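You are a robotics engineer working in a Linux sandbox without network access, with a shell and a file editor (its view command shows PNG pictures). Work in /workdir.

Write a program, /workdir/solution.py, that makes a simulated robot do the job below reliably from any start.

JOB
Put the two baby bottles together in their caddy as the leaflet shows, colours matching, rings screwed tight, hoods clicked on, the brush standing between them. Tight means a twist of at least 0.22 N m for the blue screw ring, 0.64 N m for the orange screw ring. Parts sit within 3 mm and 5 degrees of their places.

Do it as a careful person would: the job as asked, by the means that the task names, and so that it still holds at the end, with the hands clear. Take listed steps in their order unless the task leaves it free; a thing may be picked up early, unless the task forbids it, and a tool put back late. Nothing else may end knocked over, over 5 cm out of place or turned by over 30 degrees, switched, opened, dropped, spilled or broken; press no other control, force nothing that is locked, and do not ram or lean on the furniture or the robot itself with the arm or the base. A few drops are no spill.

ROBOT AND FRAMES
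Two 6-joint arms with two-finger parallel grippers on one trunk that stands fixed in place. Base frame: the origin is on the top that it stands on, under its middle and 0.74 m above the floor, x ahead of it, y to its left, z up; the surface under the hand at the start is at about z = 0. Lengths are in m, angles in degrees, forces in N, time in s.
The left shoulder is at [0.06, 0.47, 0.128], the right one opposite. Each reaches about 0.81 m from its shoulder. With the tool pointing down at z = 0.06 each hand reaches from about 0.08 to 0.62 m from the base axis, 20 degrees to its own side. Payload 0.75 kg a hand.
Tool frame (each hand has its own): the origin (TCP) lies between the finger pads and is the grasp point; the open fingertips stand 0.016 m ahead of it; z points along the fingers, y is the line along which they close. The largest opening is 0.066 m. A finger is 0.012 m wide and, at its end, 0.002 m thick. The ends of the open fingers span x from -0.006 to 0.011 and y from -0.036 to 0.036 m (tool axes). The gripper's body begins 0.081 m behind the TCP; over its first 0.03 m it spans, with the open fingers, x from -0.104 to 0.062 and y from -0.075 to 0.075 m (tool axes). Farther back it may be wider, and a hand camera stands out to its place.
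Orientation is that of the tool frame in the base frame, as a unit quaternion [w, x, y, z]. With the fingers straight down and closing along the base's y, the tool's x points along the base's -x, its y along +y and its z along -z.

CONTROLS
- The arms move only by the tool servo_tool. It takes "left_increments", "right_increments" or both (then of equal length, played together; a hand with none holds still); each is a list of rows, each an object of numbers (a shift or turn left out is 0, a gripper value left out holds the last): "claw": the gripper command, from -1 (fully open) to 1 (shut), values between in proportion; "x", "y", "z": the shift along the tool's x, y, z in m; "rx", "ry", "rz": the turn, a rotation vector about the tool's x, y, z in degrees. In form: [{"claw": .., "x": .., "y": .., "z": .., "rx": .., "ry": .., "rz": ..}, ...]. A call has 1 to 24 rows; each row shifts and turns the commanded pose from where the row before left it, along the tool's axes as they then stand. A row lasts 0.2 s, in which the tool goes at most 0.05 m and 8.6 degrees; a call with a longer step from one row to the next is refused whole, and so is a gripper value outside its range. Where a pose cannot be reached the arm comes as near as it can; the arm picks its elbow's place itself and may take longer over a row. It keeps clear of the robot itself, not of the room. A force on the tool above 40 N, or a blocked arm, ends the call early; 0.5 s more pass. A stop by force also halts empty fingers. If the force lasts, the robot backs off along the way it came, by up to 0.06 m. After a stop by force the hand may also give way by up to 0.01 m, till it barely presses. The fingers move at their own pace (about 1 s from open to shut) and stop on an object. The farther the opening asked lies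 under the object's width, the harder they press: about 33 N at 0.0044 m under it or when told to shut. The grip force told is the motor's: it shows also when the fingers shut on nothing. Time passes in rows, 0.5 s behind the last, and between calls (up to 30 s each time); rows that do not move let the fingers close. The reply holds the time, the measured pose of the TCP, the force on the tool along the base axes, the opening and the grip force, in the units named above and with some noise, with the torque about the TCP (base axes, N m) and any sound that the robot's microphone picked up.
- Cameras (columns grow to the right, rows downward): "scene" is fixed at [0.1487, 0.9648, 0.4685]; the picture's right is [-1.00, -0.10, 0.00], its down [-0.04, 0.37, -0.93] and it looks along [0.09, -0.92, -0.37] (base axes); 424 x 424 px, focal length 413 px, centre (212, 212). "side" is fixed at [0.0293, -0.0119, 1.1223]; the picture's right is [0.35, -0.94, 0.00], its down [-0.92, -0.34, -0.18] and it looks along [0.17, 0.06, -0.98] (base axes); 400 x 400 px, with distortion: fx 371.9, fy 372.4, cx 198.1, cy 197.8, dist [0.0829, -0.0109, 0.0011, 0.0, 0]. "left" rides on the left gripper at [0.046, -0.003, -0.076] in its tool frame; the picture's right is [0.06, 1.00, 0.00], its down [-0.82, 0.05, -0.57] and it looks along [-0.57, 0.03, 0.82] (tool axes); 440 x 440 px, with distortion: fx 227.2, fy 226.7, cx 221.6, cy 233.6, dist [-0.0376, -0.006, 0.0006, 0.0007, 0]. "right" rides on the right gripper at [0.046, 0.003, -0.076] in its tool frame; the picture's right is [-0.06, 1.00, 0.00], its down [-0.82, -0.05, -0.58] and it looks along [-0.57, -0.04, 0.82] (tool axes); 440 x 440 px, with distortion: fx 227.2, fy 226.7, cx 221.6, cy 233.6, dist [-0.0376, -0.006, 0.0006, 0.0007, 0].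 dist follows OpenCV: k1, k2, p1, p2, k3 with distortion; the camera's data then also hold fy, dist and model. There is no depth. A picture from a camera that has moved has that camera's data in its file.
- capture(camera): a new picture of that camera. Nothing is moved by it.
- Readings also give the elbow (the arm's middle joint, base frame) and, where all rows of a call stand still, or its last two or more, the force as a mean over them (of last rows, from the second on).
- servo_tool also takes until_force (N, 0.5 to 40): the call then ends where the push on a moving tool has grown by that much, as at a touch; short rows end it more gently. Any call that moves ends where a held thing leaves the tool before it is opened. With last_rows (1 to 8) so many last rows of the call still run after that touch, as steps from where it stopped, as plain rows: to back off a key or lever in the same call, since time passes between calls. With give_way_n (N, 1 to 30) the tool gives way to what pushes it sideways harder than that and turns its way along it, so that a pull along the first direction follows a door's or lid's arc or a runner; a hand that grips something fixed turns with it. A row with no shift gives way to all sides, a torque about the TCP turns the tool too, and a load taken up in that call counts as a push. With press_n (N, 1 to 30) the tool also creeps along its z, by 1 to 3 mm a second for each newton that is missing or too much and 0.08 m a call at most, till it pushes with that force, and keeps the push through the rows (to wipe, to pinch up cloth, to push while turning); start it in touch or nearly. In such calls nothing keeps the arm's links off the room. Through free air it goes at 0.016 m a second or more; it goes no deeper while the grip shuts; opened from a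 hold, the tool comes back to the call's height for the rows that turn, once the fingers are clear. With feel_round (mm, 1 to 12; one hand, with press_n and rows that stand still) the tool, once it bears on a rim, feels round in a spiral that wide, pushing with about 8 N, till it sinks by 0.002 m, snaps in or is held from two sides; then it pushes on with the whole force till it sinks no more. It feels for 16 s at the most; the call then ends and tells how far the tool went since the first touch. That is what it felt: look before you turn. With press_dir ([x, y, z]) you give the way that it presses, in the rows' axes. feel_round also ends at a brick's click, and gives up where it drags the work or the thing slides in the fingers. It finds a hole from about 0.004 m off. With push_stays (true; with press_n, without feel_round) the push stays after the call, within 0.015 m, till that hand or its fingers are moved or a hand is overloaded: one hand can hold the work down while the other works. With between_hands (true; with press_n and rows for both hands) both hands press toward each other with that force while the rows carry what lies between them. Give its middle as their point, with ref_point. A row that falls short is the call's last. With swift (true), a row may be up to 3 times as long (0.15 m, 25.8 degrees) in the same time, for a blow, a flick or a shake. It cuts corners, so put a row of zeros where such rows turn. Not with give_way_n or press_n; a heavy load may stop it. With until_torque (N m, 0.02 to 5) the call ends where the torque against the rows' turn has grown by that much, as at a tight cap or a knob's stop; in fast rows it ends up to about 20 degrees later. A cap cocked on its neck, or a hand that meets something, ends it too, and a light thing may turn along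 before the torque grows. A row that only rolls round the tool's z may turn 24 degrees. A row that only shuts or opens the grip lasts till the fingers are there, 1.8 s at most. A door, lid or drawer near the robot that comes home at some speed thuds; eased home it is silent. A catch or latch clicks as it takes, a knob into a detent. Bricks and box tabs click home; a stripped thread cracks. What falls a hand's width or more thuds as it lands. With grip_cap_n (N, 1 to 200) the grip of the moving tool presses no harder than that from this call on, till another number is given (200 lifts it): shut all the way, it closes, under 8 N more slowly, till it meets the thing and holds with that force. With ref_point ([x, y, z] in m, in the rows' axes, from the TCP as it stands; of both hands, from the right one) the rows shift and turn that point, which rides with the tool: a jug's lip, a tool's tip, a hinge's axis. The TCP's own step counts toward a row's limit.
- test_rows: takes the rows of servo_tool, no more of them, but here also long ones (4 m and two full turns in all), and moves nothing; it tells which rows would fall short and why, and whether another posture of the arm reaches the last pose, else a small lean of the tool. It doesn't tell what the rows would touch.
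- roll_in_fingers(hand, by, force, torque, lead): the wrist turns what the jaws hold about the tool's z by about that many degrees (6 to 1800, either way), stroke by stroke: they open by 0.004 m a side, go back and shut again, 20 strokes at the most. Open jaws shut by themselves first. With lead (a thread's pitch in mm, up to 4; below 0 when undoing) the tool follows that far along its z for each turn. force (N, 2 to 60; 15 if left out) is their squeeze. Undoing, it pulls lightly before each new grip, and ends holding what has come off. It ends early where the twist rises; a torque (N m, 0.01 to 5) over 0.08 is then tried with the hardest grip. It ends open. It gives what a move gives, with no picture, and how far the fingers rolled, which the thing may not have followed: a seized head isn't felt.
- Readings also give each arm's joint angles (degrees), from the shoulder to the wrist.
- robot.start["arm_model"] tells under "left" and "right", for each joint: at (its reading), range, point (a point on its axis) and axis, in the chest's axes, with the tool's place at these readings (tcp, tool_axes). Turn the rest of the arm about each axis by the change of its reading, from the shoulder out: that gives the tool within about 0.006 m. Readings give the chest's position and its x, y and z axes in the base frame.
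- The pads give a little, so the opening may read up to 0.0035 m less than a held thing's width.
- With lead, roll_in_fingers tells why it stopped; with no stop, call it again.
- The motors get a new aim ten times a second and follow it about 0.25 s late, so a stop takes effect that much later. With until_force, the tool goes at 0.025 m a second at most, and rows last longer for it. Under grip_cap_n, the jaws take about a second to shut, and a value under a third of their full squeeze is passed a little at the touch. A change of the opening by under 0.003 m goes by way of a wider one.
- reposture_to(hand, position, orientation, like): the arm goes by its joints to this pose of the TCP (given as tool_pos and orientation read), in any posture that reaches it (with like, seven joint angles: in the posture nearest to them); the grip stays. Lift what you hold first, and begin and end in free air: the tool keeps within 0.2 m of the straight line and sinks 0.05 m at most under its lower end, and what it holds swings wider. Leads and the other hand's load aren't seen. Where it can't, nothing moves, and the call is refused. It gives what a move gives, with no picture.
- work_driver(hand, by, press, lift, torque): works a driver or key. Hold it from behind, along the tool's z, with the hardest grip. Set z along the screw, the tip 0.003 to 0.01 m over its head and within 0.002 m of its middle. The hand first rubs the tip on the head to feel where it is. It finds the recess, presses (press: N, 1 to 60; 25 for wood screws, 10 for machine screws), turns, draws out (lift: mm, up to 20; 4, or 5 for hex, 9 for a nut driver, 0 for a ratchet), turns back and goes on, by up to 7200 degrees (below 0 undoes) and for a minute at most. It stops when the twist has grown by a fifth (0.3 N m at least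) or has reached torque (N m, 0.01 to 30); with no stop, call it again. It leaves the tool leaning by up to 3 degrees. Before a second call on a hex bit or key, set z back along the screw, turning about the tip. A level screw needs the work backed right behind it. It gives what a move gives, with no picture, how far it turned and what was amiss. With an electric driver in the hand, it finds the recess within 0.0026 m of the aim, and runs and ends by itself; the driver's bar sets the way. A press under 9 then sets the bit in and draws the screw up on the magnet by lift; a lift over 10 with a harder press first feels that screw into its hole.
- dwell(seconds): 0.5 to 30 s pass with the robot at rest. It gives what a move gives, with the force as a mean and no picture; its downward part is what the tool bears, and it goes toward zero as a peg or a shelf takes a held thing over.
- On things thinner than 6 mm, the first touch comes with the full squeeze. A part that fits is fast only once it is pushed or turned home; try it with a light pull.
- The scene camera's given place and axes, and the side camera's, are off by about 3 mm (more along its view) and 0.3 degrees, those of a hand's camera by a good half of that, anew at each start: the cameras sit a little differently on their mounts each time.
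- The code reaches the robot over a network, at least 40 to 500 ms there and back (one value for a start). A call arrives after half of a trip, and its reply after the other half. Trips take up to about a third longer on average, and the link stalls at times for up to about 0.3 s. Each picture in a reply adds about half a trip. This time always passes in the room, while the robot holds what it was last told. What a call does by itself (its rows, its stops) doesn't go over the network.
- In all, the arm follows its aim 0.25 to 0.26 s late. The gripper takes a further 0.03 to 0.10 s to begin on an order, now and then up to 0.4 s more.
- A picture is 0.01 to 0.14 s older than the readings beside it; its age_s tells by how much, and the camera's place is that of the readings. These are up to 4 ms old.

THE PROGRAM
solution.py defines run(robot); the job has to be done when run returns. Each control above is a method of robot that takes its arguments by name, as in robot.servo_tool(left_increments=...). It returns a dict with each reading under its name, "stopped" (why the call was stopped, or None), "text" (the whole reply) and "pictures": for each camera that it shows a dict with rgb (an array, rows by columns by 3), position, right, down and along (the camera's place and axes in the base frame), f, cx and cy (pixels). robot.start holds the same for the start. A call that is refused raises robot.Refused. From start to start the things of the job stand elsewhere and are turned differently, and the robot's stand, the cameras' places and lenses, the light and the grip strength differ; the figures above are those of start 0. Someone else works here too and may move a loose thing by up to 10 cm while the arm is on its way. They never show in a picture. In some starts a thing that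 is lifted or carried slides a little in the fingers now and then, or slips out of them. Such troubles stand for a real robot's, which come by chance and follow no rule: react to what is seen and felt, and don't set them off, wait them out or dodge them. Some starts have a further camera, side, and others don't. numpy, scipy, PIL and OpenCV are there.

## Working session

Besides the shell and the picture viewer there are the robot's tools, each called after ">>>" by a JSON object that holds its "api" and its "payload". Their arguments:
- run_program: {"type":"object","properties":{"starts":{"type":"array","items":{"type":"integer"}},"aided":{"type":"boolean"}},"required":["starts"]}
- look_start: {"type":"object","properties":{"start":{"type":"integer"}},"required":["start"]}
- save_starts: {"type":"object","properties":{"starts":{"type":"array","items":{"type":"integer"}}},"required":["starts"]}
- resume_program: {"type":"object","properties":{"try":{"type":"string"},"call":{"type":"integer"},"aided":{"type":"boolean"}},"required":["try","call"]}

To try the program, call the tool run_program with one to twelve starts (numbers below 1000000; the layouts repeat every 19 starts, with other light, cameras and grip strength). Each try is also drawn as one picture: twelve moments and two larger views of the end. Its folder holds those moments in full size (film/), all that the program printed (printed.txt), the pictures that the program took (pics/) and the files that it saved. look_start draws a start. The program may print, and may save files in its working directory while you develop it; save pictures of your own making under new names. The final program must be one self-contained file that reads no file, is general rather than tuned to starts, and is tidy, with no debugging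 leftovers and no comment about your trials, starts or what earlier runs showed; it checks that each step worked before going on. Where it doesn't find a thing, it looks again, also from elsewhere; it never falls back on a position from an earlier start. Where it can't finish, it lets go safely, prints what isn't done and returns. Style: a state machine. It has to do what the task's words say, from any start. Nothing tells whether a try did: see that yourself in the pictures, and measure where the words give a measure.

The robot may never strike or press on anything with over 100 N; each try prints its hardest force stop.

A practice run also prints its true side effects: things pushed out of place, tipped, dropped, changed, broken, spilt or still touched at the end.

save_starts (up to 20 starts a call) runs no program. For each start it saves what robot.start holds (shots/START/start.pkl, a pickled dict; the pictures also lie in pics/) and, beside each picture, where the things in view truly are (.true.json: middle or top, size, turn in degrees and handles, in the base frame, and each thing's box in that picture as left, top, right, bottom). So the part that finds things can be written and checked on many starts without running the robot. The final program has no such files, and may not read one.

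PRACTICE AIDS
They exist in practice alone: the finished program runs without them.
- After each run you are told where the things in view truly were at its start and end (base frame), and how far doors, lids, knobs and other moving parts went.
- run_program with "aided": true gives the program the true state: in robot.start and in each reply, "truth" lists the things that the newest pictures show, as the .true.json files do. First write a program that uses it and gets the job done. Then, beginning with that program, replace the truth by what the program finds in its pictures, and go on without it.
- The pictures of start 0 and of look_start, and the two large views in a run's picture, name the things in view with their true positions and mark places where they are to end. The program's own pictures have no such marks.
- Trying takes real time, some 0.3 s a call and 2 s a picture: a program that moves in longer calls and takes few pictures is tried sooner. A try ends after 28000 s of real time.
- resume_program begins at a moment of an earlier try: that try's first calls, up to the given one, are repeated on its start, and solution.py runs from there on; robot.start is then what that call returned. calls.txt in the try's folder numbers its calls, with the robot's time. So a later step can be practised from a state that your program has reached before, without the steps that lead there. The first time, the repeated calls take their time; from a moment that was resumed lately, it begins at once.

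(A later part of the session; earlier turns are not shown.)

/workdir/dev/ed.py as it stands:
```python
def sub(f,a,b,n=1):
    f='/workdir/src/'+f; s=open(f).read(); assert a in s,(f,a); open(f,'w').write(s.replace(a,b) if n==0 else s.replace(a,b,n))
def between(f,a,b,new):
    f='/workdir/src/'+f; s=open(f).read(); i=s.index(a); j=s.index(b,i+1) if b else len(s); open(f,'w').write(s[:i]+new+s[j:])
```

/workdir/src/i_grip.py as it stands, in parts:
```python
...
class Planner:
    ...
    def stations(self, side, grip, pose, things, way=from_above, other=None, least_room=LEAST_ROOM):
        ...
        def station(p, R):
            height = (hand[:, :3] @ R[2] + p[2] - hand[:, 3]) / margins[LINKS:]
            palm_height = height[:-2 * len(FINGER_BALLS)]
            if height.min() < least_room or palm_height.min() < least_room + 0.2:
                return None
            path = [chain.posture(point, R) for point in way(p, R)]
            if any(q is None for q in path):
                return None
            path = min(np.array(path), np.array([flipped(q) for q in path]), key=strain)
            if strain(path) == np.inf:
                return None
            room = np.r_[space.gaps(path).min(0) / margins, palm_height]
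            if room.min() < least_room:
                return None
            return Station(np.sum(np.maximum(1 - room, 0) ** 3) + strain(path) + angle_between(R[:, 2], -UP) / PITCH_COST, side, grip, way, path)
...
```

```bash
cd /workdir/dev; python3 - <<'E'
from ed import *
sub('i_grip.py','palm_height.min() < least_room + 0.2:','palm_height.min() < least_room + 0.15:')
E
cd ../runs; for k in 4 5 6 7 8 9 10 11; do echo "== $k"; grep -E "MOVED|TROUBLE|STOP|heard|END" 029_start$k/out.txt | grep -v "cannot hold" | cut -c1-150; done; echo; sed -n 1,32p 029_start4/out.txt | cut -c1-150
```

```text
== 4
   STOP 52 stopped in row 6 (left hand): the held thing left the tool; the commanded pose is now the measured one
  TROUBLE left arm: stopped in row 6 (left hand): the held thing left the tool
  TROUBLE the blue bottle does not sit in its place
  TROUBLE not found: blue bottle
  TROUBLE not found: blue bottle
  TROUBLE not found: blue bottle
  TROUBLE not found: blue bottle
    if time.time() - s.t0 > _CAP or s.troubles > _TROUBLES: raise RuntimeError('development cap')
END calls 193 pics 84 real 678 cpu 111 moves/pics [382. 136.]
== 5
   STOP 81 stopped in row 8 (right hand): the force on the tool changed by as much as was asked; the commanded pose now l
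   STOP 181 stopped in row 5 (right hand): the force on the tool changed by as much as was asked; the commanded pose now l
    MOVED 182 bottle teat [0.216, -0.164, 0.157] 1 -> [0.221, -0.03, 0.157] 0
    MOVED 182 bottle teat [0.221, -0.03, 0.157] 0 -> [0.216, -0.164, 0.157] 1
    MOVED 183 bottle teat [0.216, -0.164, 0.157] 1 -> [0.221, -0.03, 0.157] 0
    MOVED 183 bottle teat [0.221, -0.03, 0.157] 0 -> [0.215, -0.164, 0.157] 0
    MOVED 184 bottle teat [0.215, -0.164, 0.157] 0 -> [0.221, -0.03, 0.157] 0
    MOVED 184 bottle teat [0.221, -0.03, 0.157] 0 -> [0.215, -0.164, 0.157] 0
    MOVED 185 bottle teat [0.215, -0.164, 0.157] 0 -> [0.221, -0.03, 0.157] 0
    MOVED 185 bottle teat [0.221, -0.03, 0.157] 0 -> [0.215, -0.164, 0.157] 0
    MOVED 186 bottle teat [0.215, -0.164, 0.157] 0 -> [0.221, -0.03, 0.157] 0
    MOVED 186 bottle teat [0.221, -0.03, 0.157] 0 -> [0.215, -0.164, 0.157] 0
    MOVED 187 bottle teat [0.215, -0.164, 0.157] 0 -> [0.221, -0.03, 0.157] 0
    MOVED 187 bottle teat [0.221, -0.03, 0.157] 0 -> [0.215, -0.164, 0.157] 0
    MOVED 188 bottle teat [0.215, -0.164, 0.157] 0 -> [0.221, -0.03, 0.157] 0
    MOVED 188 bottle teat [0.221, -0.03, 0.157] 0 -> [0.215, -0.164, 0.157] 0
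    MOVED 189 bottle teat [0.215, -0.164, 0.157] 0 -> [0.221, -0.03, 0.157] 0
    MOVED 189 bottle teat [0.221, -0.03, 0.157] 0 -> [0.215, -0.164, 0.157] 0
    MOVED 190 bottle teat [0.215, -0.164, 0.157] 0 -> [0.221, -0.03, 0.157] 0
    MOVED 190 bottle teat [0.221, -0.03, 0.157] 0 -> [0.215, -0.164, 0.157] 0
    MOVED 191 bottle teat [0.215, -0.164, 0.157] 0 -> [0.221, -0.03, 0.157] 0
    MOVED 191 bottle teat [0.221, -0.03, 0.157] 0 -> [0.215, -0.164, 0.157] 0
    MOVED 192 bottle teat [0.215, -0.164, 0.157] 0 -> [0.221, -0.03, 0.157] 0
    MOVED 192 bottle teat [0.221, -0.03, 0.157] 0 -> [0.215, -0.164, 0.157] 0
    MOVED 193 bottle teat [0.215, -0.164, 0.157] 0 -> [0.221, -0.03, 0.157] 0
    MOVED 193 bottle teat [0.221, -0.03, 0.157] 0 -> [0.215, -0.164, 0.157] 0
    MOVED 194 bottle teat [0.215, -0.164, 0.157] 0 -> [0.221, -0.03, 0.157] 0
    MOVED 194 bottle teat [0.221, -0.03, 0.157] 0 -> [0.215, -0.164, 0.157] 0
    MOVED 195 bottle teat [0.215, -0.164, 0.157] 0 -> [0.221, -0.03, 0.157] 0
    MOVED 195 bottle teat [0.221, -0.03, 0.157] 0 -> [0.215, -0.164, 0.157] 0
    MOVED 196 bottle teat [0.215, -0.164, 0.157] 0 -> [0.221, -0.03, 0.157] 0
    MOVED 196 bottle teat [0.221, -0.03, 0.157] 0 -> [0.215, -0.164, 0.157] 0
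    MOVED 197 bottle teat [0.215, -0.164, 0.157] 0 -> [0.221, -0.03, 0.157] 0
    MOVED 197 bottle teat [0.221, -0.03, 0.157] 0 -> [0.215, -0.164, 0.157] 0
    MOVED 198 bottle teat [0.215, -0.164, 0.157] 0 -> [0.221, -0.03, 0.157] 0
    MOVED 198 bottle teat [0.221, -0.03, 0.157] 0 -> [0.215, -0.164, 0.157] 0
    MOVED 199 bottle teat [0.215, -0.164, 0.157] 0 -> [0.221, -0.03, 0.157] 0
    MOVED 199 bottle teat [0.221, -0.03, 0.157] 0 -> [0.215, -0.164, 0.157] 0
    MOVED 200 bottle teat [0.215, -0.164, 0.157] 0 -> [0.221, -0.03, 0.157] 0
    MOVED 200 bottle teat [0.221, -0.03, 0.157] 0 -> [0.215, -0.164, 0.157] 0
    MOVED 201 bottle teat [0.215, -0.164, 0.157] 0 -> [0.221, -0.03, 0.157] 0
    MOVED 201 bottle teat [0.221, -0.03, 0.157] 0 -> [0.215, -0.164, 0.157] 0
    MOVED 202 bottle teat [0.215, -0.164, 0.157] 0 -> [0.221, -0.03, 0.157] 0
    MOVED 202 bottle teat [0.221, -0.03, 0.157] 0 -> [0.215, -0.164, 0.157] 0
    MOVED 203 bottle teat [0.215, -0.164, 0.157] 0 -> [0.221, -0.03, 0.157] 0
    MOVED 203 bottle teat [0.221, -0.03, 0.157] 0 -> [0.215, -0.164, 0.157] 0
    MOVED 204 bottle teat [0.215, -0.164, 0.157] 0 -> [0.221, -0.03, 0.157] 0
    MOVED 204 bottle teat [0.221, -0.03, 0.157] 0 -> [0.215, -0.164, 0.157] 0
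    MOVED 205 bottle teat [0.215, -0.164, 0.157] 0 -> [0.221, -0.03, 0.157] 0
    MOVED 205 bottle teat [0.221, -0.03, 0.157] 0 -> [0.215, -0.164, 0.157] 0
    MOVED 206 bottle teat [0.215, -0.164, 0.157] 0 -> [0.221, -0.03, 0.157] 0
    MOVED 206 bottle teat [0.221, -0.03, 0.157] 0 -> [0.215, -0.164, 0.157] 0
    MOVED 207 bottle teat [0.215, -0.164, 0.157] 0 -> [0.221, -0.03, 0.157] 0
    MOVED 207 bottle teat [0.221, -0.03, 0.157] 0 -> [0.215, -0.164, 0.157] 0
    MOVED 208 bottle teat [0.215, -0.164, 0.157] 0 -> [0.221, -0.03, 0.157] 0
    MOVED 208 bottle teat [0.221, -0.03, 0.157] 0 -> [0.215, -0.164, 0.157] 0
    MOVED 209 bottle teat [0.215, -0.164, 0.157] 0 -> [0.221, -0.03, 0.157] 0
    MOVED 209 bottle teat [0.221, -0.03, 0.157] 0 -> [0.215, -0.164, 0.157] 0
    MOVED 210 bottle teat [0.215, -0.164, 0.157] 0 -> [0.221, -0.03, 0.157] 0
    MOVED 210 bottle teat [0.221, -0.03, 0.157] 0 -> [0.215, -0.164, 0.157] 0
    MOVED 211 bottle teat [0.215, -0.164, 0.157] 0 -> [0.221, -0.03, 0.157] 0
    MOVED 211 bottle teat [0.221, -0.03, 0.157] 0 -> [0.215, -0.164, 0.157] 0
    MOVED 212 bottle teat [0.215, -0.164, 0.157] 0 -> [0.221, -0.03, 0.157] 0
    MOVED 212 bottle teat [0.221, -0.03, 0.157] 0 -> [0.215, -0.164, 0.157] 0
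    MOVED 213 bottle teat [0.215, -0.164, 0.157] 0 -> [0.221, -0.03, 0.157] 0
    MOVED 213 bottle teat [0.221, -0.03, 0.157] 0 -> [0.215, -0.164, 0.157] 0
    MOVED 214 bottle teat [0.215, -0.164, 0.157] 0 -> [0.221, -0.03, 0.157] 0
    MOVED 214 bottle teat [0.221, -0.03, 0.157] 0 -> [0.215, -0.164, 0.157] 0
    MOVED 215 bottle teat [0.215, -0.164, 0.157] 0 -> [0.221, -0.03, 0.157] 0
    MOVED 215 bottle teat [0.221, -0.03, 0.157] 0 -> [0.215, -0.164, 0.157] 0
    MOVED 216 bottle teat [0.215, -0.164, 0.157] 0 -> [0.221, -0.03, 0.157] 0
    MOVED 216 bottle teat [0.221, -0.03, 0.157] 0 -> [0.215, -0.164, 0.157] 0
    MOVED 217 bottle teat [0.215, -0.164, 0.157] 0 -> [0.221, -0.03, 0.157] 0
    MOVED 217 bottle teat [0.221, -0.03, 0.157] 0 -> [0.215, -0.164, 0.157] 0
    MOVED 218 bottle teat [0.215, -0.164, 0.157] 0 -> [0.221, -0.03, 0.157] 0
    MOVED 218 bottle teat [0.221, -0.03, 0.157] 0 -> [0.215, -0.164, 0.157] 0
    MOVED 219 bottle teat [0.215, -0.164, 0.157] 0 -> [0.221, -0.03, 0.157] 0
    MOVED 219 bottle teat [0.221, -0.03, 0.157] 0 -> [0.215, -0.164, 0.157] 0
    MOVED 220 bottle teat [0.215, -0.164, 0.157] 0 -> [0.222, -0.031, 0.157] 0
    MOVED 220 bottle teat [0.222, -0.031, 0.157] 0 -> [0.215, -0.164, 0.157] 0
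    MOVED 221 bottle teat [0.215, -0.164, 0.157] 0 -> [0.222, -0.031, 0.157] 0
    MOVED 221 bottle teat [0.222, -0.031, 0.157] 0 -> [0.215, -0.164, 0.157] 0
    MOVED 222 bottle teat [0.215, -0.164, 0.157] 0 -> [0.221, -0.03, 0.157] 0
    MOVED 222 bottle teat [0.221, -0.03, 0.157] 0 -> [0.215, -0.164, 0.157] 0
    MOVED 223 bottle teat [0.215, -0.164, 0.157] 0 -> [0.223, -0.029, 0.157] 1
    MOVED 223 bottle teat [0.223, -0.029, 0.157] 1 -> [0.215, -0.164, 0.157] 0
    MOVED 224 bottle teat [0.215, -0.164, 0.157] 0 -> [0.223, -0.028, 0.157] 0
    MOVED 224 bottle teat [0.223, -0.028, 0.157] 0 -> [0.215, -0.164, 0.157] 0
    MOVED 225 bottle teat [0.215, -0.164, 0.157] 0 -> [0.222, -0.028, 0.157] 0
    MOVED 225 bottle teat [0.222, -0.028, 0.157] 0 -> [0.215, -0.164, 0.157] 0
    MOVED 226 bottle teat [0.215, -0.164, 0.157] 0 -> [0.222, -0.028, 0.157] 0
    MOVED 226 bottle teat [0.222, -0.028, 0.157] 0 -> [0.215, -0.164, 0.157] 0
    MOVED 227 bottle teat [0.215, -0.164, 0.157] 0 -> [0.222, -0.028, 0.157] 0
    MOVED 227 bottle teat [0.222, -0.028, 0.157] 0 -> [0.215, -0.164, 0.157] 0
    MOVED 228 bottle teat [0.215, -0.164, 0.157] 0 -> [0.222, -0.028, 0.157] 0
    MOVED 228 bottle teat [0.222, -0.028, 0.157] 0 -> [0.215, -0.164, 0.157] 0
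    MOVED 229 bottle teat [0.215, -0.164, 0.157] 0 -> [0.222, -0.028, 0.157] 0
    MOVED 229 bottle teat [0.222, -0.028, 0.157] 0 -> [0.215, -0.164, 0.157] 0
    MOVED 230 bottle teat [0.215, -0.164, 0.157] 0 -> [0.223, -0.03, 0.157] 1
    MOVED 230 bottle teat [0.223, -0.03, 0.157] 1 -> [0.215, -0.164, 0.157] 0
    MOVED 231 bottle teat [0.215, -0.164, 0.157] 0 -> [0.223, -0.03, 0.157] 0
    MOVED 231 bottle teat [0.223, -0.03, 0.157] 0 -> [0.215, -0.164, 0.157] 0
    MOVED 232 bottle teat [0.215, -0.164, 0.157] 0 -> [0.221, -0.03, 0.157] 0
    MOVED 232 bottle teat [0.221, -0.03, 0.157] 0 -> [0.215, -0.164, 0.157] 0
    MOVED 233 bottle teat [0.215, -0.164, 0.157] 0 -> [0.223, -0.027, 0.157] 1
    MOVED 233 bottle teat [0.223, -0.027, 0.157] 1 -> [0.215, -0.164, 0.157] 0
    MOVED 234 bottle teat [0.215, -0.164, 0.157] 0 -> [0.223, -0.027, 0.157] 1
    MOVED 234 bottle teat [0.223, -0.027, 0.157] 1 -> [0.215, -0.164, 0.157] 0
    MOVED 235 bottle teat [0.215, -0.164, 0.157] 0 -> [0.223, -0.027, 0.157] 1
    MOVED 235 bottle teat [0.223, -0.027, 0.157] 1 -> [0.215, -0.164, 0.157] 0
    MOVED 236 bottle teat [0.215, -0.164, 0.157] 0 -> [0.221, -0.028, 0.157] 0
    MOVED 236 bottle teat [0.221, -0.028, 0.157] 0 -> [0.215, -0.164, 0.157] 0
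    MOVED 237 bottle teat [0.215, -0.164, 0.157] 0 -> [0.221, -0.028, 0.157] 0
    MOVED 237 bottle teat [0.221, -0.028, 0.157] 0 -> [0.215, -0.164, 0.157] 0
    MOVED 238 bottle teat [0.215, -0.164, 0.157] 0 -> [0.221, -0.028, 0.157] 0
    MOVED 238 bottle teat [0.221, -0.028, 0.157] 0 -> [0.215, -0.164, 0.157] 0
    MOVED 239 bottle teat [0.215, -0.164, 0.157] 0 -> [0.221, -0.028, 0.157] 0
    MOVED 239 bottle teat [0.221, -0.028, 0.157] 0 -> [0.215, -0.164, 0.157] 0
    MOVED 240 bottle teat [0.215, -0.164, 0.157] 0 -> [0.221, -0.028, 0.157] 0
    MOVED 240 bottle teat [0.221, -0.028, 0.157] 0 -> [0.215, -0.164, 0.157] 0
    MOVED 241 bottle teat [0.215, -0.164, 0.157] 0 -> [0.221, -0.028, 0.157] 0
    MOVED 241 bottle teat [0.221, -0.028, 0.157] 0 -> [0.215, -0.164, 0.157] 0
    MOVED 242 bottle teat [0.215, -0.164, 0.157] 0 -> [0.223, -0.031, 0.157] 1
    MOVED 242 bottle teat [0.223, -0.031, 0.157] 1 -> [0.215, -0.164, 0.157] 0
    MOVED 243 bottle teat [0.215, -0.164, 0.157] 0 -> [0.223, -0.031, 0.157] 0
    MOVED 243 bottle teat [0.223, -0.031, 0.157] 0 -> [0.215, -0.164, 0.157] 0
    MOVED 244 bottle teat [0.215, -0.164, 0.157] 0 -> [0.22, -0.029, 0.157] 0
    MOVED 244 bottle teat [0.22, -0.029, 0.157] 0 -> [0.215, -0.164, 0.157] 0
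    MOVED 245 bottle teat [0.215, -0.164, 0.157] 0 -> [0.222, -0.028, 0.157] 1
    MOVED 245 bottle teat [0.222, -0.028, 0.157] 1 -> [0.215, -0.164, 0.157] 0
    MOVED 246 bottle teat [0.215, -0.164, 0.157] 0 -> [0.223, -0.029, 0.158] 1
    MOVED 246 bottle teat [0.223, -0.029, 0.158] 1 -> [0.215, -0.164, 0.157] 0
    MOVED 247 bottle teat [0.215, -0.164, 0.157] 0 -> [0.22, -0.03, 0.157] 0
    MOVED 247 bottle teat [0.22, -0.03, 0.157] 0 -> [0.215, -0.164, 0.157] 0
    MOVED 248 bottle teat [0.215, -0.164, 0.157] 0 -> [0.22, -0.03, 0.157] 0
    MOVED 248 bottle teat [0.22, -0.03, 0.157] 0 -> [0.215, -0.164, 0.157] 0
    MOVED 249 bottle teat [0.215, -0.164, 0.157] 0 -> [0.22, -0.03, 0.157] 0
    MOVED 249 bottle teat [0.22, -0.03, 0.157] 0 -> [0.215, -0.164, 0.157] 0
    MOVED 250 bottle teat [0.215, -0.164, 0.157] 0 -> [0.22, -0.03, 0.157] 0
    MOVED 250 bottle teat [0.22, -0.03, 0.157] 0 -> [0.215, -0.164, 0.157] 0
    MOVED 251 bottle teat [0.215, -0.164, 0.157] 0 -> [0.222, -0.031, 0.157] 1
    MOVED 251 bottle teat [0.222, -0.031, 0.157] 1 -> [0.215, -0.164, 0.157] 0
    MOVED 252 bottle teat [0.215, -0.164, 0.157] 0 -> [0.222, -0.031, 0.157] 1
    MOVED 252 bottle teat [0.222, -0.031, 0.157] 1 -> [0.215, -0.164, 0.157] 0
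    MOVED 253 bottle teat [0.215, -0.164, 0.157] 0 -> [0.221, -0.03, 0.157] 0
    MOVED 253 bottle teat [0.221, -0.03, 0.157] 0 -> [0.215, -0.164, 0.157] 0
    MOVED 254 bottle teat [0.215, -0.164, 0.157] 0 -> [0.222, -0.031, 0.157] 0
    MOVED 254 bottle teat [0.222, -0.031, 0.157] 0 -> [0.215, -0.164, 0.157] 0
    MOVED 255 bottle teat [0.215, -0.164, 0.157] 0 -> [0.222, -0.031, 0.157] 0
    MOVED 255 bottle teat [0.222, -0.031, 0.157] 0 -> [0.215, -0.164, 0.157] 0
    MOVED 256 bottle teat [0.215, -0.164, 0.157] 0 -> [0.222, -0.031, 0.157] 0
    MOVED 256 bottle teat [0.222, -0.031, 0.157] 0 -> [0.215, -0.164, 0.157] 0
    MOVED 257 bottle teat [0.215, -0.164, 0.157] 0 -> [0.221, -0.03, 0.157] 0
    MOVED 257 bottle teat [0.221, -0.03, 0.157] 0 -> [0.215, -0.164, 0.157] 0
    MOVED 258 bottle teat [0.215, -0.164, 0.157] 0 -> [0.221, -0.03, 0.157] 0
    MOVED 258 bottle teat [0.221, -0.03, 0.157] 0 -> [0.215, -0.164, 0.157] 0
    MOVED 259 bottle teat [0.215, -0.164, 0.157] 0 -> [0.221, -0.03, 0.157] 0
    MOVED 259 bottle teat [0.221, -0.03, 0.157] 0 -> [0.215, -0.164, 0.157] 0
    MOVED 260 bottle teat [0.215, -0.164, 0.157] 0 -> [0.221, -0.03, 0.157] 0
    MOVED 260 bottle teat [0.221, -0.03, 0.157] 0 -> [0.215, -0.164, 0.157] 0
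    MOVED 261 bottle teat [0.215, -0.164, 0.157] 0 -> [0.221, -0.03, 0.157] 0
    MOVED 261 bottle teat [0.221, -0.03, 0.157] 0 -> [0.215, -0.164, 0.157] 0
    MOVED 262 bottle teat [0.215, -0.164, 0.157] 0 -> [0.221, -0.03, 0.157] 0
    MOVED 262 bottle teat [0.221, -0.03, 0.157] 0 -> [0.215, -0.164, 0.157] 0
    MOVED 263 bottle teat [0.215, -0.164, 0.157] 0 -> [0.222, -0.031, 0.157] 0
    MOVED 263 bottle teat [0.222, -0.031, 0.157] 0 -> [0.215, -0.164, 0.157] 0
    MOVED 264 bottle teat [0.215, -0.164, 0.157] 0 -> [0.222, -0.031, 0.157] 0
    MOVED 264 bottle teat [0.222, -0.031, 0.157] 0 -> [0.215, -0.164, 0.157] 0
    MOVED 265 bottle teat [0.215, -0.164, 0.157] 0 -> [0.222, -0.031, 0.157] 0
    MOVED 265 bottle teat [0.222, -0.031, 0.157] 0 -> [0.215, -0.164, 0.157] 0
   STOP 265 stopped in row 7 (right hand): the torque grew by the amount asked; the commanded pose is now the measured one
    MOVED 266 bottle teat [0.215, -0.164, 0.157] 0 -> [0.222, -0.031, 0.159] 1
    MOVED 266 bottle teat [0.222, -0.031, 0.159] 1 -> [0.215, -0.164, 0.157] 0
    MOVED 267 bottle teat [0.215, -0.164, 0.157] 0 -> [0.222, -0.031, 0.159] 1
    MOVED 267 bottle teat [0.222, -0.031, 0.159] 1 -> [0.215, -0.164, 0.157] 0
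    MOVED 268 bottle teat [0.215, -0.164, 0.157] 0 -> [0.222, -0.03, 0.157] 0
    MOVED 268 bottle teat [0.222, -0.03, 0.157] 0 -> [0.215, -0.164, 0.157] 0
    MOVED 269 bottle teat [0.215, -0.164, 0.157] 0 -> [0.222, -0.03, 0.157] 0
    MOVED 269 bottle teat [0.222, -0.03, 0.157] 0 -> [0.215, -0.164, 0.157] 0
    MOVED 270 bottle teat [0.215, -0.164, 0.157] 0 -> [0.222, -0.03, 0.157] 0
    MOVED 270 bottle teat [0.222, -0.03, 0.157] 0 -> [0.215, -0.164, 0.157] 0
    MOVED 271 bottle teat [0.215, -0.164, 0.157] 0 -> [0.222, -0.03, 0.157] 0
    MOVED 271 bottle teat [0.222, -0.03, 0.157] 0 -> [0.215, -0.164, 0.157] 0
< truncated lines 196-3451 >
...e [0.258, 0.042, 0.102] 0 -> [0.245, -0.094, 0.102] 0
    MOVED 266 bottle teat [0.258, 0.041, 0.157] 0 -> [0.245, -0.094, 0.157] 0
    MOVED 267 green vent tube [0.245, -0.094, 0.102] 0 -> [0.258, 0.042, 0.102] 0
    MOVED 267 bottle teat [0.245, -0.094, 0.157] 0 -> [0.258, 0.041, 0.157] 0
    MOVED 267 green vent tube [0.258, 0.042, 0.102] 0 -> [0.245, -0.094, 0.102] 0
    MOVED 267 bottle teat [0.258, 0.041, 0.157] 0 -> [0.245, -0.094, 0.157] 0
    MOVED 268 green vent tube [0.245, -0.094, 0.102] 0 -> [0.258, 0.042, 0.102] 0
    MOVED 268 bottle teat [0.245, -0.094, 0.157] 0 -> [0.258, 0.041, 0.157] 0
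    MOVED 268 green vent tube [0.258, 0.042, 0.102] 0 -> [0.245, -0.094, 0.102] 0
    MOVED 268 bottle teat [0.258, 0.041, 0.157] 0 -> [0.245, -0.094, 0.157] 0
    MOVED 269 green vent tube [0.245, -0.094, 0.102] 0 -> [0.258, 0.042, 0.102] 0
    MOVED 269 bottle teat [0.245, -0.094, 0.157] 0 -> [0.259, 0.041, 0.157] 0
    MOVED 269 green vent tube [0.258, 0.042, 0.102] 0 -> [0.245, -0.094, 0.102] 0
    MOVED 269 bottle teat [0.259, 0.041, 0.157] 0 -> [0.245, -0.094, 0.157] 0
    MOVED 270 green vent tube [0.245, -0.094, 0.102] 0 -> [0.258, 0.042, 0.101] 0
    MOVED 270 bottle teat [0.245, -0.094, 0.157] 0 -> [0.259, 0.042, 0.157] 0
    MOVED 270 green vent tube [0.258, 0.042, 0.101] 0 -> [0.245, -0.094, 0.102] 0
    MOVED 270 bottle teat [0.259, 0.042, 0.157] 0 -> [0.245, -0.094, 0.157] 0
    MOVED 271 green vent tube [0.245, -0.094, 0.102] 0 -> [0.26, 0.04, 0.102] 0
    MOVED 271 bottle teat [0.245, -0.094, 0.157] 0 -> [0.259, 0.04, 0.157] 0
    MOVED 271 green vent tube [0.26, 0.04, 0.102] 0 -> [0.245, -0.094, 0.102] 0
    MOVED 271 bottle teat [0.259, 0.04, 0.157] 0 -> [0.245, -0.094, 0.157] 0
   STOP 271 stopped in row 14 (left hand): the torque grew by the amount asked; the commanded pose is now the measured one
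    MOVED 272 green vent tube [0.245, -0.094, 0.102] 0 -> [0.26, 0.04, 0.103] 0
    MOVED 272 bottle teat [0.245, -0.094, 0.157] 0 -> [0.259, 0.04, 0.158] 0
    MOVED 272 green vent tube [0.26, 0.04, 0.103] 0 -> [0.245, -0.094, 0.102] 0
    MOVED 272 bottle teat [0.259, 0.04, 0.158] 0 -> [0.245, -0.094, 0.157] 0
    MOVED 273 green vent tube [0.245, -0.094, 0.102] 0 -> [0.26, 0.039, 0.103] 1
    MOVED 273 bottle teat [0.245, -0.094, 0.157] 0 -> [0.26, 0.037, 0.159] 1
    MOVED 273 green vent tube [0.26, 0.039, 0.103] 1 -> [0.245, -0.094, 0.102] 0
    MOVED 273 bottle teat [0.26, 0.037, 0.159] 1 -> [0.245, -0.094, 0.157] 0
    MOVED 274 green vent tube [0.245, -0.094, 0.102] 0 -> [0.26, 0.041, 0.102] 0
    MOVED 274 bottle teat [0.245, -0.094, 0.157] 0 -> [0.259, 0.041, 0.157] 0
    MOVED 274 green vent tube [0.26, 0.041, 0.102] 0 -> [0.245, -0.094, 0.102] 0
    MOVED 274 bottle teat [0.259, 0.041, 0.157] 0 -> [0.245, -0.094, 0.157] 0
    MOVED 275 green vent tube [0.245, -0.094, 0.102] 0 -> [0.26, 0.041, 0.102] 0
    MOVED 275 bottle teat [0.245, -0.094, 0.157] 0 -> [0.259, 0.041, 0.157] 0
    MOVED 275 green vent tube [0.26, 0.041, 0.102] 0 -> [0.245, -0.094, 0.102] 0
    MOVED 275 bottle teat [0.259, 0.041, 0.157] 0 -> [0.245, -0.094, 0.157] 0
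    MOVED 276 green vent tube [0.245, -0.094, 0.102] 0 -> [0.26, 0.041, 0.102] 0
    MOVED 276 bottle teat [0.245, -0.094, 0.157] 0 -> [0.259, 0.041, 0.157] 0
    MOVED 276 green vent tube [0.26, 0.041, 0.102] 0 -> [0.245, -0.094, 0.102] 0
    MOVED 276 bottle teat [0.259, 0.041, 0.157] 0 -> [0.245, -0.094, 0.157] 0
    MOVED 277 green vent tube [0.245, -0.094, 0.102] 0 -> [0.26, 0.041, 0.102] 0
    MOVED 277 bottle teat [0.245, -0.094, 0.157] 0 -> [0.259, 0.041, 0.157] 0
    MOVED 277 green vent tube [0.26, 0.041, 0.102] 0 -> [0.245, -0.094, 0.102] 0
    MOVED 277 bottle teat [0.259, 0.041, 0.157] 0 -> [0.245, -0.094, 0.157] 0
    MOVED 278 green vent tube [0.245, -0.094, 0.102] 0 -> [0.26, 0.041, 0.102] 0
    MOVED 278 bottle teat [0.245, -0.094, 0.157] 0 -> [0.259, 0.041, 0.157] 0
    MOVED 278 green vent tube [0.26, 0.041, 0.102] 0 -> [0.245, -0.094, 0.102] 0
    MOVED 278 bottle teat [0.259, 0.041, 0.157] 0 -> [0.245, -0.094, 0.157] 0
    MOVED 279 green vent tube [0.245, -0.094, 0.102] 0 -> [0.26, 0.041, 0.102] 0
    MOVED 279 bottle teat [0.245, -0.094, 0.157] 0 -> [0.259, 0.041, 0.157] 0
    MOVED 279 green vent tube [0.26, 0.041, 0.102] 0 -> [0.245, -0.094, 0.102] 0
    MOVED 279 bottle teat [0.259, 0.041, 0.157] 0 -> [0.245, -0.094, 0.157] 0
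    MOVED 280 green vent tube [0.245, -0.094, 0.102] 0 -> [0.258, 0.041, 0.102] 0
    MOVED 280 bottle teat [0.245, -0.094, 0.157] 0 -> [0.258, 0.041, 0.157] 0
    MOVED 280 green vent tube [0.258, 0.041, 0.102] 0 -> [0.245, -0.094, 0.102] 0
    MOVED 280 bottle teat [0.258, 0.041, 0.157] 0 -> [0.245, -0.094, 0.157] 0
    MOVED 281 green vent tube [0.245, -0.094, 0.102] 0 -> [0.258, 0.041, 0.101] 0
    MOVED 281 bottle teat [0.245, -0.094, 0.157] 0 -> [0.258, 0.041, 0.157] 0
    MOVED 281 green vent tube [0.258, 0.041, 0.101] 0 -> [0.245, -0.094, 0.102] 0
    MOVED 281 bottle teat [0.258, 0.041, 0.157] 0 -> [0.245, -0.094, 0.157] 0
    MOVED 282 green vent tube [0.245, -0.094, 0.102] 0 -> [0.259, 0.042, 0.102] 0
    MOVED 282 bottle teat [0.245, -0.094, 0.157] 0 -> [0.258, 0.042, 0.157] 0
    MOVED 282 green vent tube [0.259, 0.042, 0.102] 0 -> [0.245, -0.094, 0.102] 0
    MOVED 282 bottle teat [0.258, 0.042, 0.157] 0 -> [0.245, -0.094, 0.157] 0
   STOP 282 stopped in row 15 (left hand): the torque grew by the amount asked; the commanded pose is now the measured one
    MOVED 283 green vent tube [0.245, -0.094, 0.102] 0 -> [0.258, 0.042, 0.102] 0
    MOVED 283 bottle teat [0.245, -0.094, 0.157] 0 -> [0.258, 0.042, 0.158] 0
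    MOVED 283 green vent tube [0.258, 0.042, 0.102] 0 -> [0.245, -0.094, 0.102] 0
    MOVED 283 bottle teat [0.258, 0.042, 0.158] 0 -> [0.245, -0.094, 0.157] 0
    MOVED 284 green vent tube [0.245, -0.094, 0.102] 0 -> [0.258, 0.041, 0.104] 0
    MOVED 284 bottle teat [0.245, -0.094, 0.157] 0 -> [0.258, 0.042, 0.16] 0
    MOVED 284 green vent tube [0.258, 0.041, 0.104] 0 -> [0.245, -0.094, 0.102] 0
    MOVED 284 bottle teat [0.258, 0.042, 0.16] 0 -> [0.245, -0.094, 0.157] 0
    MOVED 285 green vent tube [0.245, -0.094, 0.102] 0 -> [0.258, 0.04, 0.102] 0
    MOVED 285 bottle teat [0.245, -0.094, 0.157] 0 -> [0.258, 0.041, 0.157] 0
    MOVED 285 green vent tube [0.258, 0.04, 0.102] 0 -> [0.245, -0.094, 0.102] 0
    MOVED 285 bottle teat [0.258, 0.041, 0.157] 0 -> [0.245, -0.094, 0.157] 0
    MOVED 286 green vent tube [0.245, -0.094, 0.102] 0 -> [0.258, 0.04, 0.102] 0
    MOVED 286 bottle teat [0.245, -0.094, 0.157] 0 -> [0.258, 0.041, 0.157] 0
    MOVED 286 green vent tube [0.258, 0.04, 0.102] 0 -> [0.245, -0.094, 0.102] 0
    MOVED 286 bottle teat [0.258, 0.041, 0.157] 0 -> [0.245, -0.094, 0.157] 0
    MOVED 287 green vent tube [0.245, -0.094, 0.102] 0 -> [0.258, 0.04, 0.102] 0
    MOVED 287 bottle teat [0.245, -0.094, 0.157] 0 -> [0.258, 0.041, 0.157] 0
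    MOVED 287 green vent tube [0.258, 0.04, 0.102] 0 -> [0.245, -0.094, 0.102] 0
    MOVED 287 bottle teat [0.258, 0.041, 0.157] 0 -> [0.245, -0.094, 0.157] 0
    MOVED 288 green vent tube [0.245, -0.094, 0.102] 0 -> [0.258, 0.04, 0.102] 0
    MOVED 288 bottle teat [0.245, -0.094, 0.157] 0 -> [0.258, 0.041, 0.157] 0
    MOVED 288 green vent tube [0.258, 0.04, 0.102] 0 -> [0.245, -0.094, 0.102] 0
    MOVED 288 bottle teat [0.258, 0.041, 0.157] 0 -> [0.245, -0.094, 0.157] 0
    MOVED 289 green vent tube [0.245, -0.094, 0.102] 0 -> [0.258, 0.04, 0.102] 0
    MOVED 289 bottle teat [0.245, -0.094, 0.157] 0 -> [0.258, 0.041, 0.157] 0
    MOVED 289 green vent tube [0.258, 0.04, 0.102] 0 -> [0.245, -0.094, 0.102] 0
    MOVED 289 bottle teat [0.258, 0.041, 0.157] 0 -> [0.245, -0.094, 0.157] 0
    MOVED 290 green vent tube [0.245, -0.094, 0.102] 0 -> [0.258, 0.04, 0.102] 0
    MOVED 290 bottle teat [0.245, -0.094, 0.157] 0 -> [0.258, 0.041, 0.157] 0
    MOVED 290 green vent tube [0.258, 0.04, 0.102] 0 -> [0.245, -0.094, 0.102] 0
    MOVED 290 bottle teat [0.258, 0.041, 0.157] 0 -> [0.245, -0.094, 0.157] 0
    MOVED 291 green vent tube [0.245, -0.094, 0.102] 0 -> [0.258, 0.04, 0.101] 0
    MOVED 291 bottle teat [0.245, -0.094, 0.157] 0 -> [0.258, 0.041, 0.157] 0
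    MOVED 291 green vent tube [0.258, 0.04, 0.101] 0 -> [0.245, -0.094, 0.102] 0
    MOVED 291 bottle teat [0.258, 0.041, 0.157] 0 -> [0.245, -0.094, 0.157] 0
    MOVED 292 green vent tube [0.245, -0.094, 0.102] 0 -> [0.258, 0.04, 0.101] 0
    MOVED 292 bottle teat [0.245, -0.094, 0.157] 0 -> [0.258, 0.041, 0.157] 0
    MOVED 292 green vent tube [0.258, 0.04, 0.101] 0 -> [0.245, -0.094, 0.102] 0
    MOVED 292 bottle teat [0.258, 0.041, 0.157] 0 -> [0.245, -0.094, 0.157] 0
    MOVED 293 green vent tube [0.245, -0.094, 0.102] 0 -> [0.258, 0.041, 0.101] 0
    MOVED 293 bottle teat [0.245, -0.094, 0.157] 0 -> [0.258, 0.041, 0.157] 0
    MOVED 293 green vent tube [0.258, 0.041, 0.101] 0 -> [0.245, -0.094, 0.102] 0
    MOVED 293 bottle teat [0.258, 0.041, 0.157] 0 -> [0.245, -0.094, 0.157] 0
    MOVED 294 green vent tube [0.245, -0.094, 0.102] 0 -> [0.258, 0.041, 0.101] 0
    MOVED 294 bottle teat [0.245, -0.094, 0.157] 0 -> [0.258, 0.041, 0.157] 0
    MOVED 294 green vent tube [0.258, 0.041, 0.101] 0 -> [0.244, -0.094, 0.102] 0
    MOVED 294 bottle teat [0.258, 0.041, 0.157] 0 -> [0.245, -0.094, 0.157] 0
    MOVED 295 green vent tube [0.244, -0.094, 0.102] 0 -> [0.259, 0.041, 0.101] 0
    MOVED 295 bottle teat [0.245, -0.094, 0.157] 0 -> [0.258, 0.041, 0.157] 0
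    MOVED 295 green vent tube [0.259, 0.041, 0.101] 0 -> [0.245, -0.094, 0.102] 0
    MOVED 295 bottle teat [0.258, 0.041, 0.157] 0 -> [0.245, -0.094, 0.157] 0
    MOVED 296 green vent tube [0.245, -0.094, 0.102] 0 -> [0.259, 0.041, 0.102] 0
    MOVED 296 bottle teat [0.245, -0.094, 0.157] 0 -> [0.258, 0.041, 0.157] 0
    MOVED 296 green vent tube [0.259, 0.041, 0.102] 0 -> [0.245, -0.094, 0.102] 0
    MOVED 296 bottle teat [0.258, 0.041, 0.157] 0 -> [0.245, -0.094, 0.157] 0
    MOVED 297 green vent tube [0.245, -0.094, 0.102] 0 -> [0.259, 0.041, 0.102] 0
    MOVED 297 bottle teat [0.245, -0.094, 0.157] 0 -> [0.258, 0.041, 0.157] 0
    MOVED 297 green vent tube [0.259, 0.041, 0.102] 0 -> [0.245, -0.094, 0.102] 0
    MOVED 297 bottle teat [0.258, 0.041, 0.157] 0 -> [0.245, -0.094, 0.157] 0
    MOVED 298 green vent tube [0.245, -0.094, 0.102] 0 -> [0.259, 0.041, 0.102] 0
    MOVED 298 bottle teat [0.245, -0.094, 0.157] 0 -> [0.258, 0.041, 0.157] 0
    MOVED 298 green vent tube [0.259, 0.041, 0.102] 0 -> [0.245, -0.094, 0.102] 0
    MOVED 298 bottle teat [0.258, 0.041, 0.157] 0 -> [0.245, -0.094, 0.157] 0
    MOVED 299 green vent tube [0.245, -0.094, 0.102] 0 -> [0.259, 0.04, 0.102] 0
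    MOVED 299 bottle teat [0.245, -0.094, 0.157] 0 -> [0.259, 0.04, 0.157] 0
    MOVED 299 green vent tube [0.259, 0.04, 0.102] 0 -> [0.245, -0.094, 0.102] 0
    MOVED 299 bottle teat [0.259, 0.04, 0.157] 0 -> [0.245, -0.094, 0.157] 0
    MOVED 300 green vent tube [0.245, -0.094, 0.102] 0 -> [0.259, 0.04, 0.101] 0
    MOVED 300 bottle teat [0.245, -0.094, 0.157] 0 -> [0.258, 0.041, 0.157] 0
    MOVED 300 green vent tube [0.259, 0.04, 0.101] 0 -> [0.244, -0.094, 0.102] 0
    MOVED 300 bottle teat [0.258, 0.041, 0.157] 0 -> [0.245, -0.094, 0.157] 0
    MOVED 301 green vent tube [0.244, -0.094, 0.102] 0 -> [0.259, 0.041, 0.101] 0
    MOVED 301 bottle teat [0.245, -0.094, 0.157] 0 -> [0.26, 0.04, 0.157] 0
    MOVED 301 green vent tube [0.259, 0.041, 0.101] 0 -> [0.244, -0.094, 0.102] 0
    MOVED 301 bottle teat [0.26, 0.04, 0.157] 0 -> [0.245, -0.094, 0.157] 0
    MOVED 302 green vent tube [0.244, -0.094, 0.102] 0 -> [0.26, 0.042, 0.101] 0
    MOVED 302 bottle teat [0.245, -0.094, 0.157] 0 -> [0.259, 0.041, 0.157] 0
    MOVED 302 green vent tube [0.26, 0.042, 0.101] 0 -> [0.244, -0.094, 0.102] 0
    MOVED 302 bottle teat [0.259, 0.041, 0.157] 0 -> [0.245, -0.094, 0.157] 0
    MOVED 303 green vent tube [0.244, -0.094, 0.102] 0 -> [0.26, 0.042, 0.102] 0
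    MOVED 303 bottle teat [0.245, -0.094, 0.157] 0 -> [0.259, 0.041, 0.157] 0
    MOVED 303 green vent tube [0.26, 0.042, 0.102] 0 -> [0.244, -0.094, 0.102] 0
    MOVED 303 bottle teat [0.259, 0.041, 0.157] 0 -> [0.245, -0.094, 0.157] 0
    MOVED 304 green vent tube [0.244, -0.094, 0.102] 0 -> [0.26, 0.041, 0.102] 0
    MOVED 304 bottle teat [0.245, -0.094, 0.157] 0 -> [0.26, 0.041, 0.157] 0
    MOVED 304 green vent tube [0.26, 0.041, 0.102] 0 -> [0.244, -0.094, 0.102] 0
    MOVED 304 bottle teat [0.26, 0.041, 0.157] 0 -> [0.245, -0.094, 0.157] 0
    MOVED 305 green vent tube [0.244, -0.094, 0.102] 0 -> [0.26, 0.042, 0.102] 0
    MOVED 305 bottle teat [0.245, -0.094, 0.157] 0 -> [0.259, 0.041, 0.157] 0
    MOVED 305 green vent tube [0.26, 0.042, 0.102] 0 -> [0.244, -0.094, 0.102] 0
    MOVED 305 bottle teat [0.259, 0.041, 0.157] 0 -> [0.245, -0.094, 0.157] 0
    MOVED 306 green vent tube [0.244, -0.094, 0.102] 0 -> [0.26, 0.042, 0.102] 0
    MOVED 306 bottle teat [0.245, -0.094, 0.157] 0 -> [0.259, 0.041, 0.157] 0
    MOVED 306 green vent tube [0.26, 0.042, 0.102] 0 -> [0.244, -0.094, 0.102] 0
    MOVED 306 bottle teat [0.259, 0.041, 0.157] 0 -> [0.245, -0.094, 0.157] 0
    if time.time() - s.t0 > _CAP or s.troubles > _TROUBLES: raise RuntimeError('development cap')
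END calls 306 pics 58 real 1118 cpu 46 moves/pics [922. 106.]

survey  [call 0 pic 0 t=0 real 0] None
  gauge [-1.0, 0.5, 0.0]
choose  [call 38 pic 16 t=66 real 155] 
  plan blue bottle left tilt 0 cost 0.3 seat [297.2, 197.9, 59.1]
approach  [call 38 pic 16 t=66 real 156] ('bottle', 'blue')
    confirm pic 17 sup 0.78 shift [-0.3, 0.2, 0.5] err [-1.0, -0.4, 0.7] tilt 0.0/0
grasp  [call 42 pic 17 t=94 real 182] ('bottle', 'blue')
    confirm pic 18 sup 0.64 shift [0.1, -0.1, -0.1] err [-0.9, -0.5, 0.6] tilt 0.1/0
    gap 0.042 foot in tool [1.0, -0.0, 120.5]
carry  [call 50 pic 18 t=104 real 196] ('bottle', 'blue')
   STOP 52 stopped in row 6 (left hand): the held thing left the tool; the commanded pose is now the measured one
  TROUBLE left arm: stopped in row 6 (left hand): the held thing left the tool
recover  [call 52 pic 18 t=108 real 202] ('bottle', 'blue')
check_seat  [call 52 pic 18 t=108 real 202] ('bottle', 'blue')
    caddy 315/413 [0.1, -0.4] -0.01
    in_seat pic 20 sup 0.00
  TROUBLE the blue bottle does not sit in its place
recover  [call 58 pic 20 t=116 real 212] ('bottle', 'blue')
choose  [call 58 pic 20 t=116 real 212] 
search  [call 58 pic 20 t=116 real 212] ('bottle', 'blue')
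    caddy 1112/1646 [-0.4, 0.2] -0.01
    caddy 2812/3700 [-0.1, 0.1] 0.00
  TROUBLE not found: blue bottle
recover  [call 91 pic 36 t=183 real 319] ('bottle', 'blue')
choose  [call 91 pic 36 t=183 real 319] 
search  [call 91 pic 36 t=183 real 319] ('bottle', 'blue')
    caddy 1142/1693 [0.1, 0.0] -0.08
    caddy 2731/3558 [0.1, 0.1] 0.05
  TROUBLE not found: blue bottle
recover  [call 125 pic 52 t=262 real 445] ('bottle', 'blue')
choose  [call 125 pic 52 t=262 real 445] 
search  [call 125 pic 52 t=262 real 445] ('bottle', 'blue')
```

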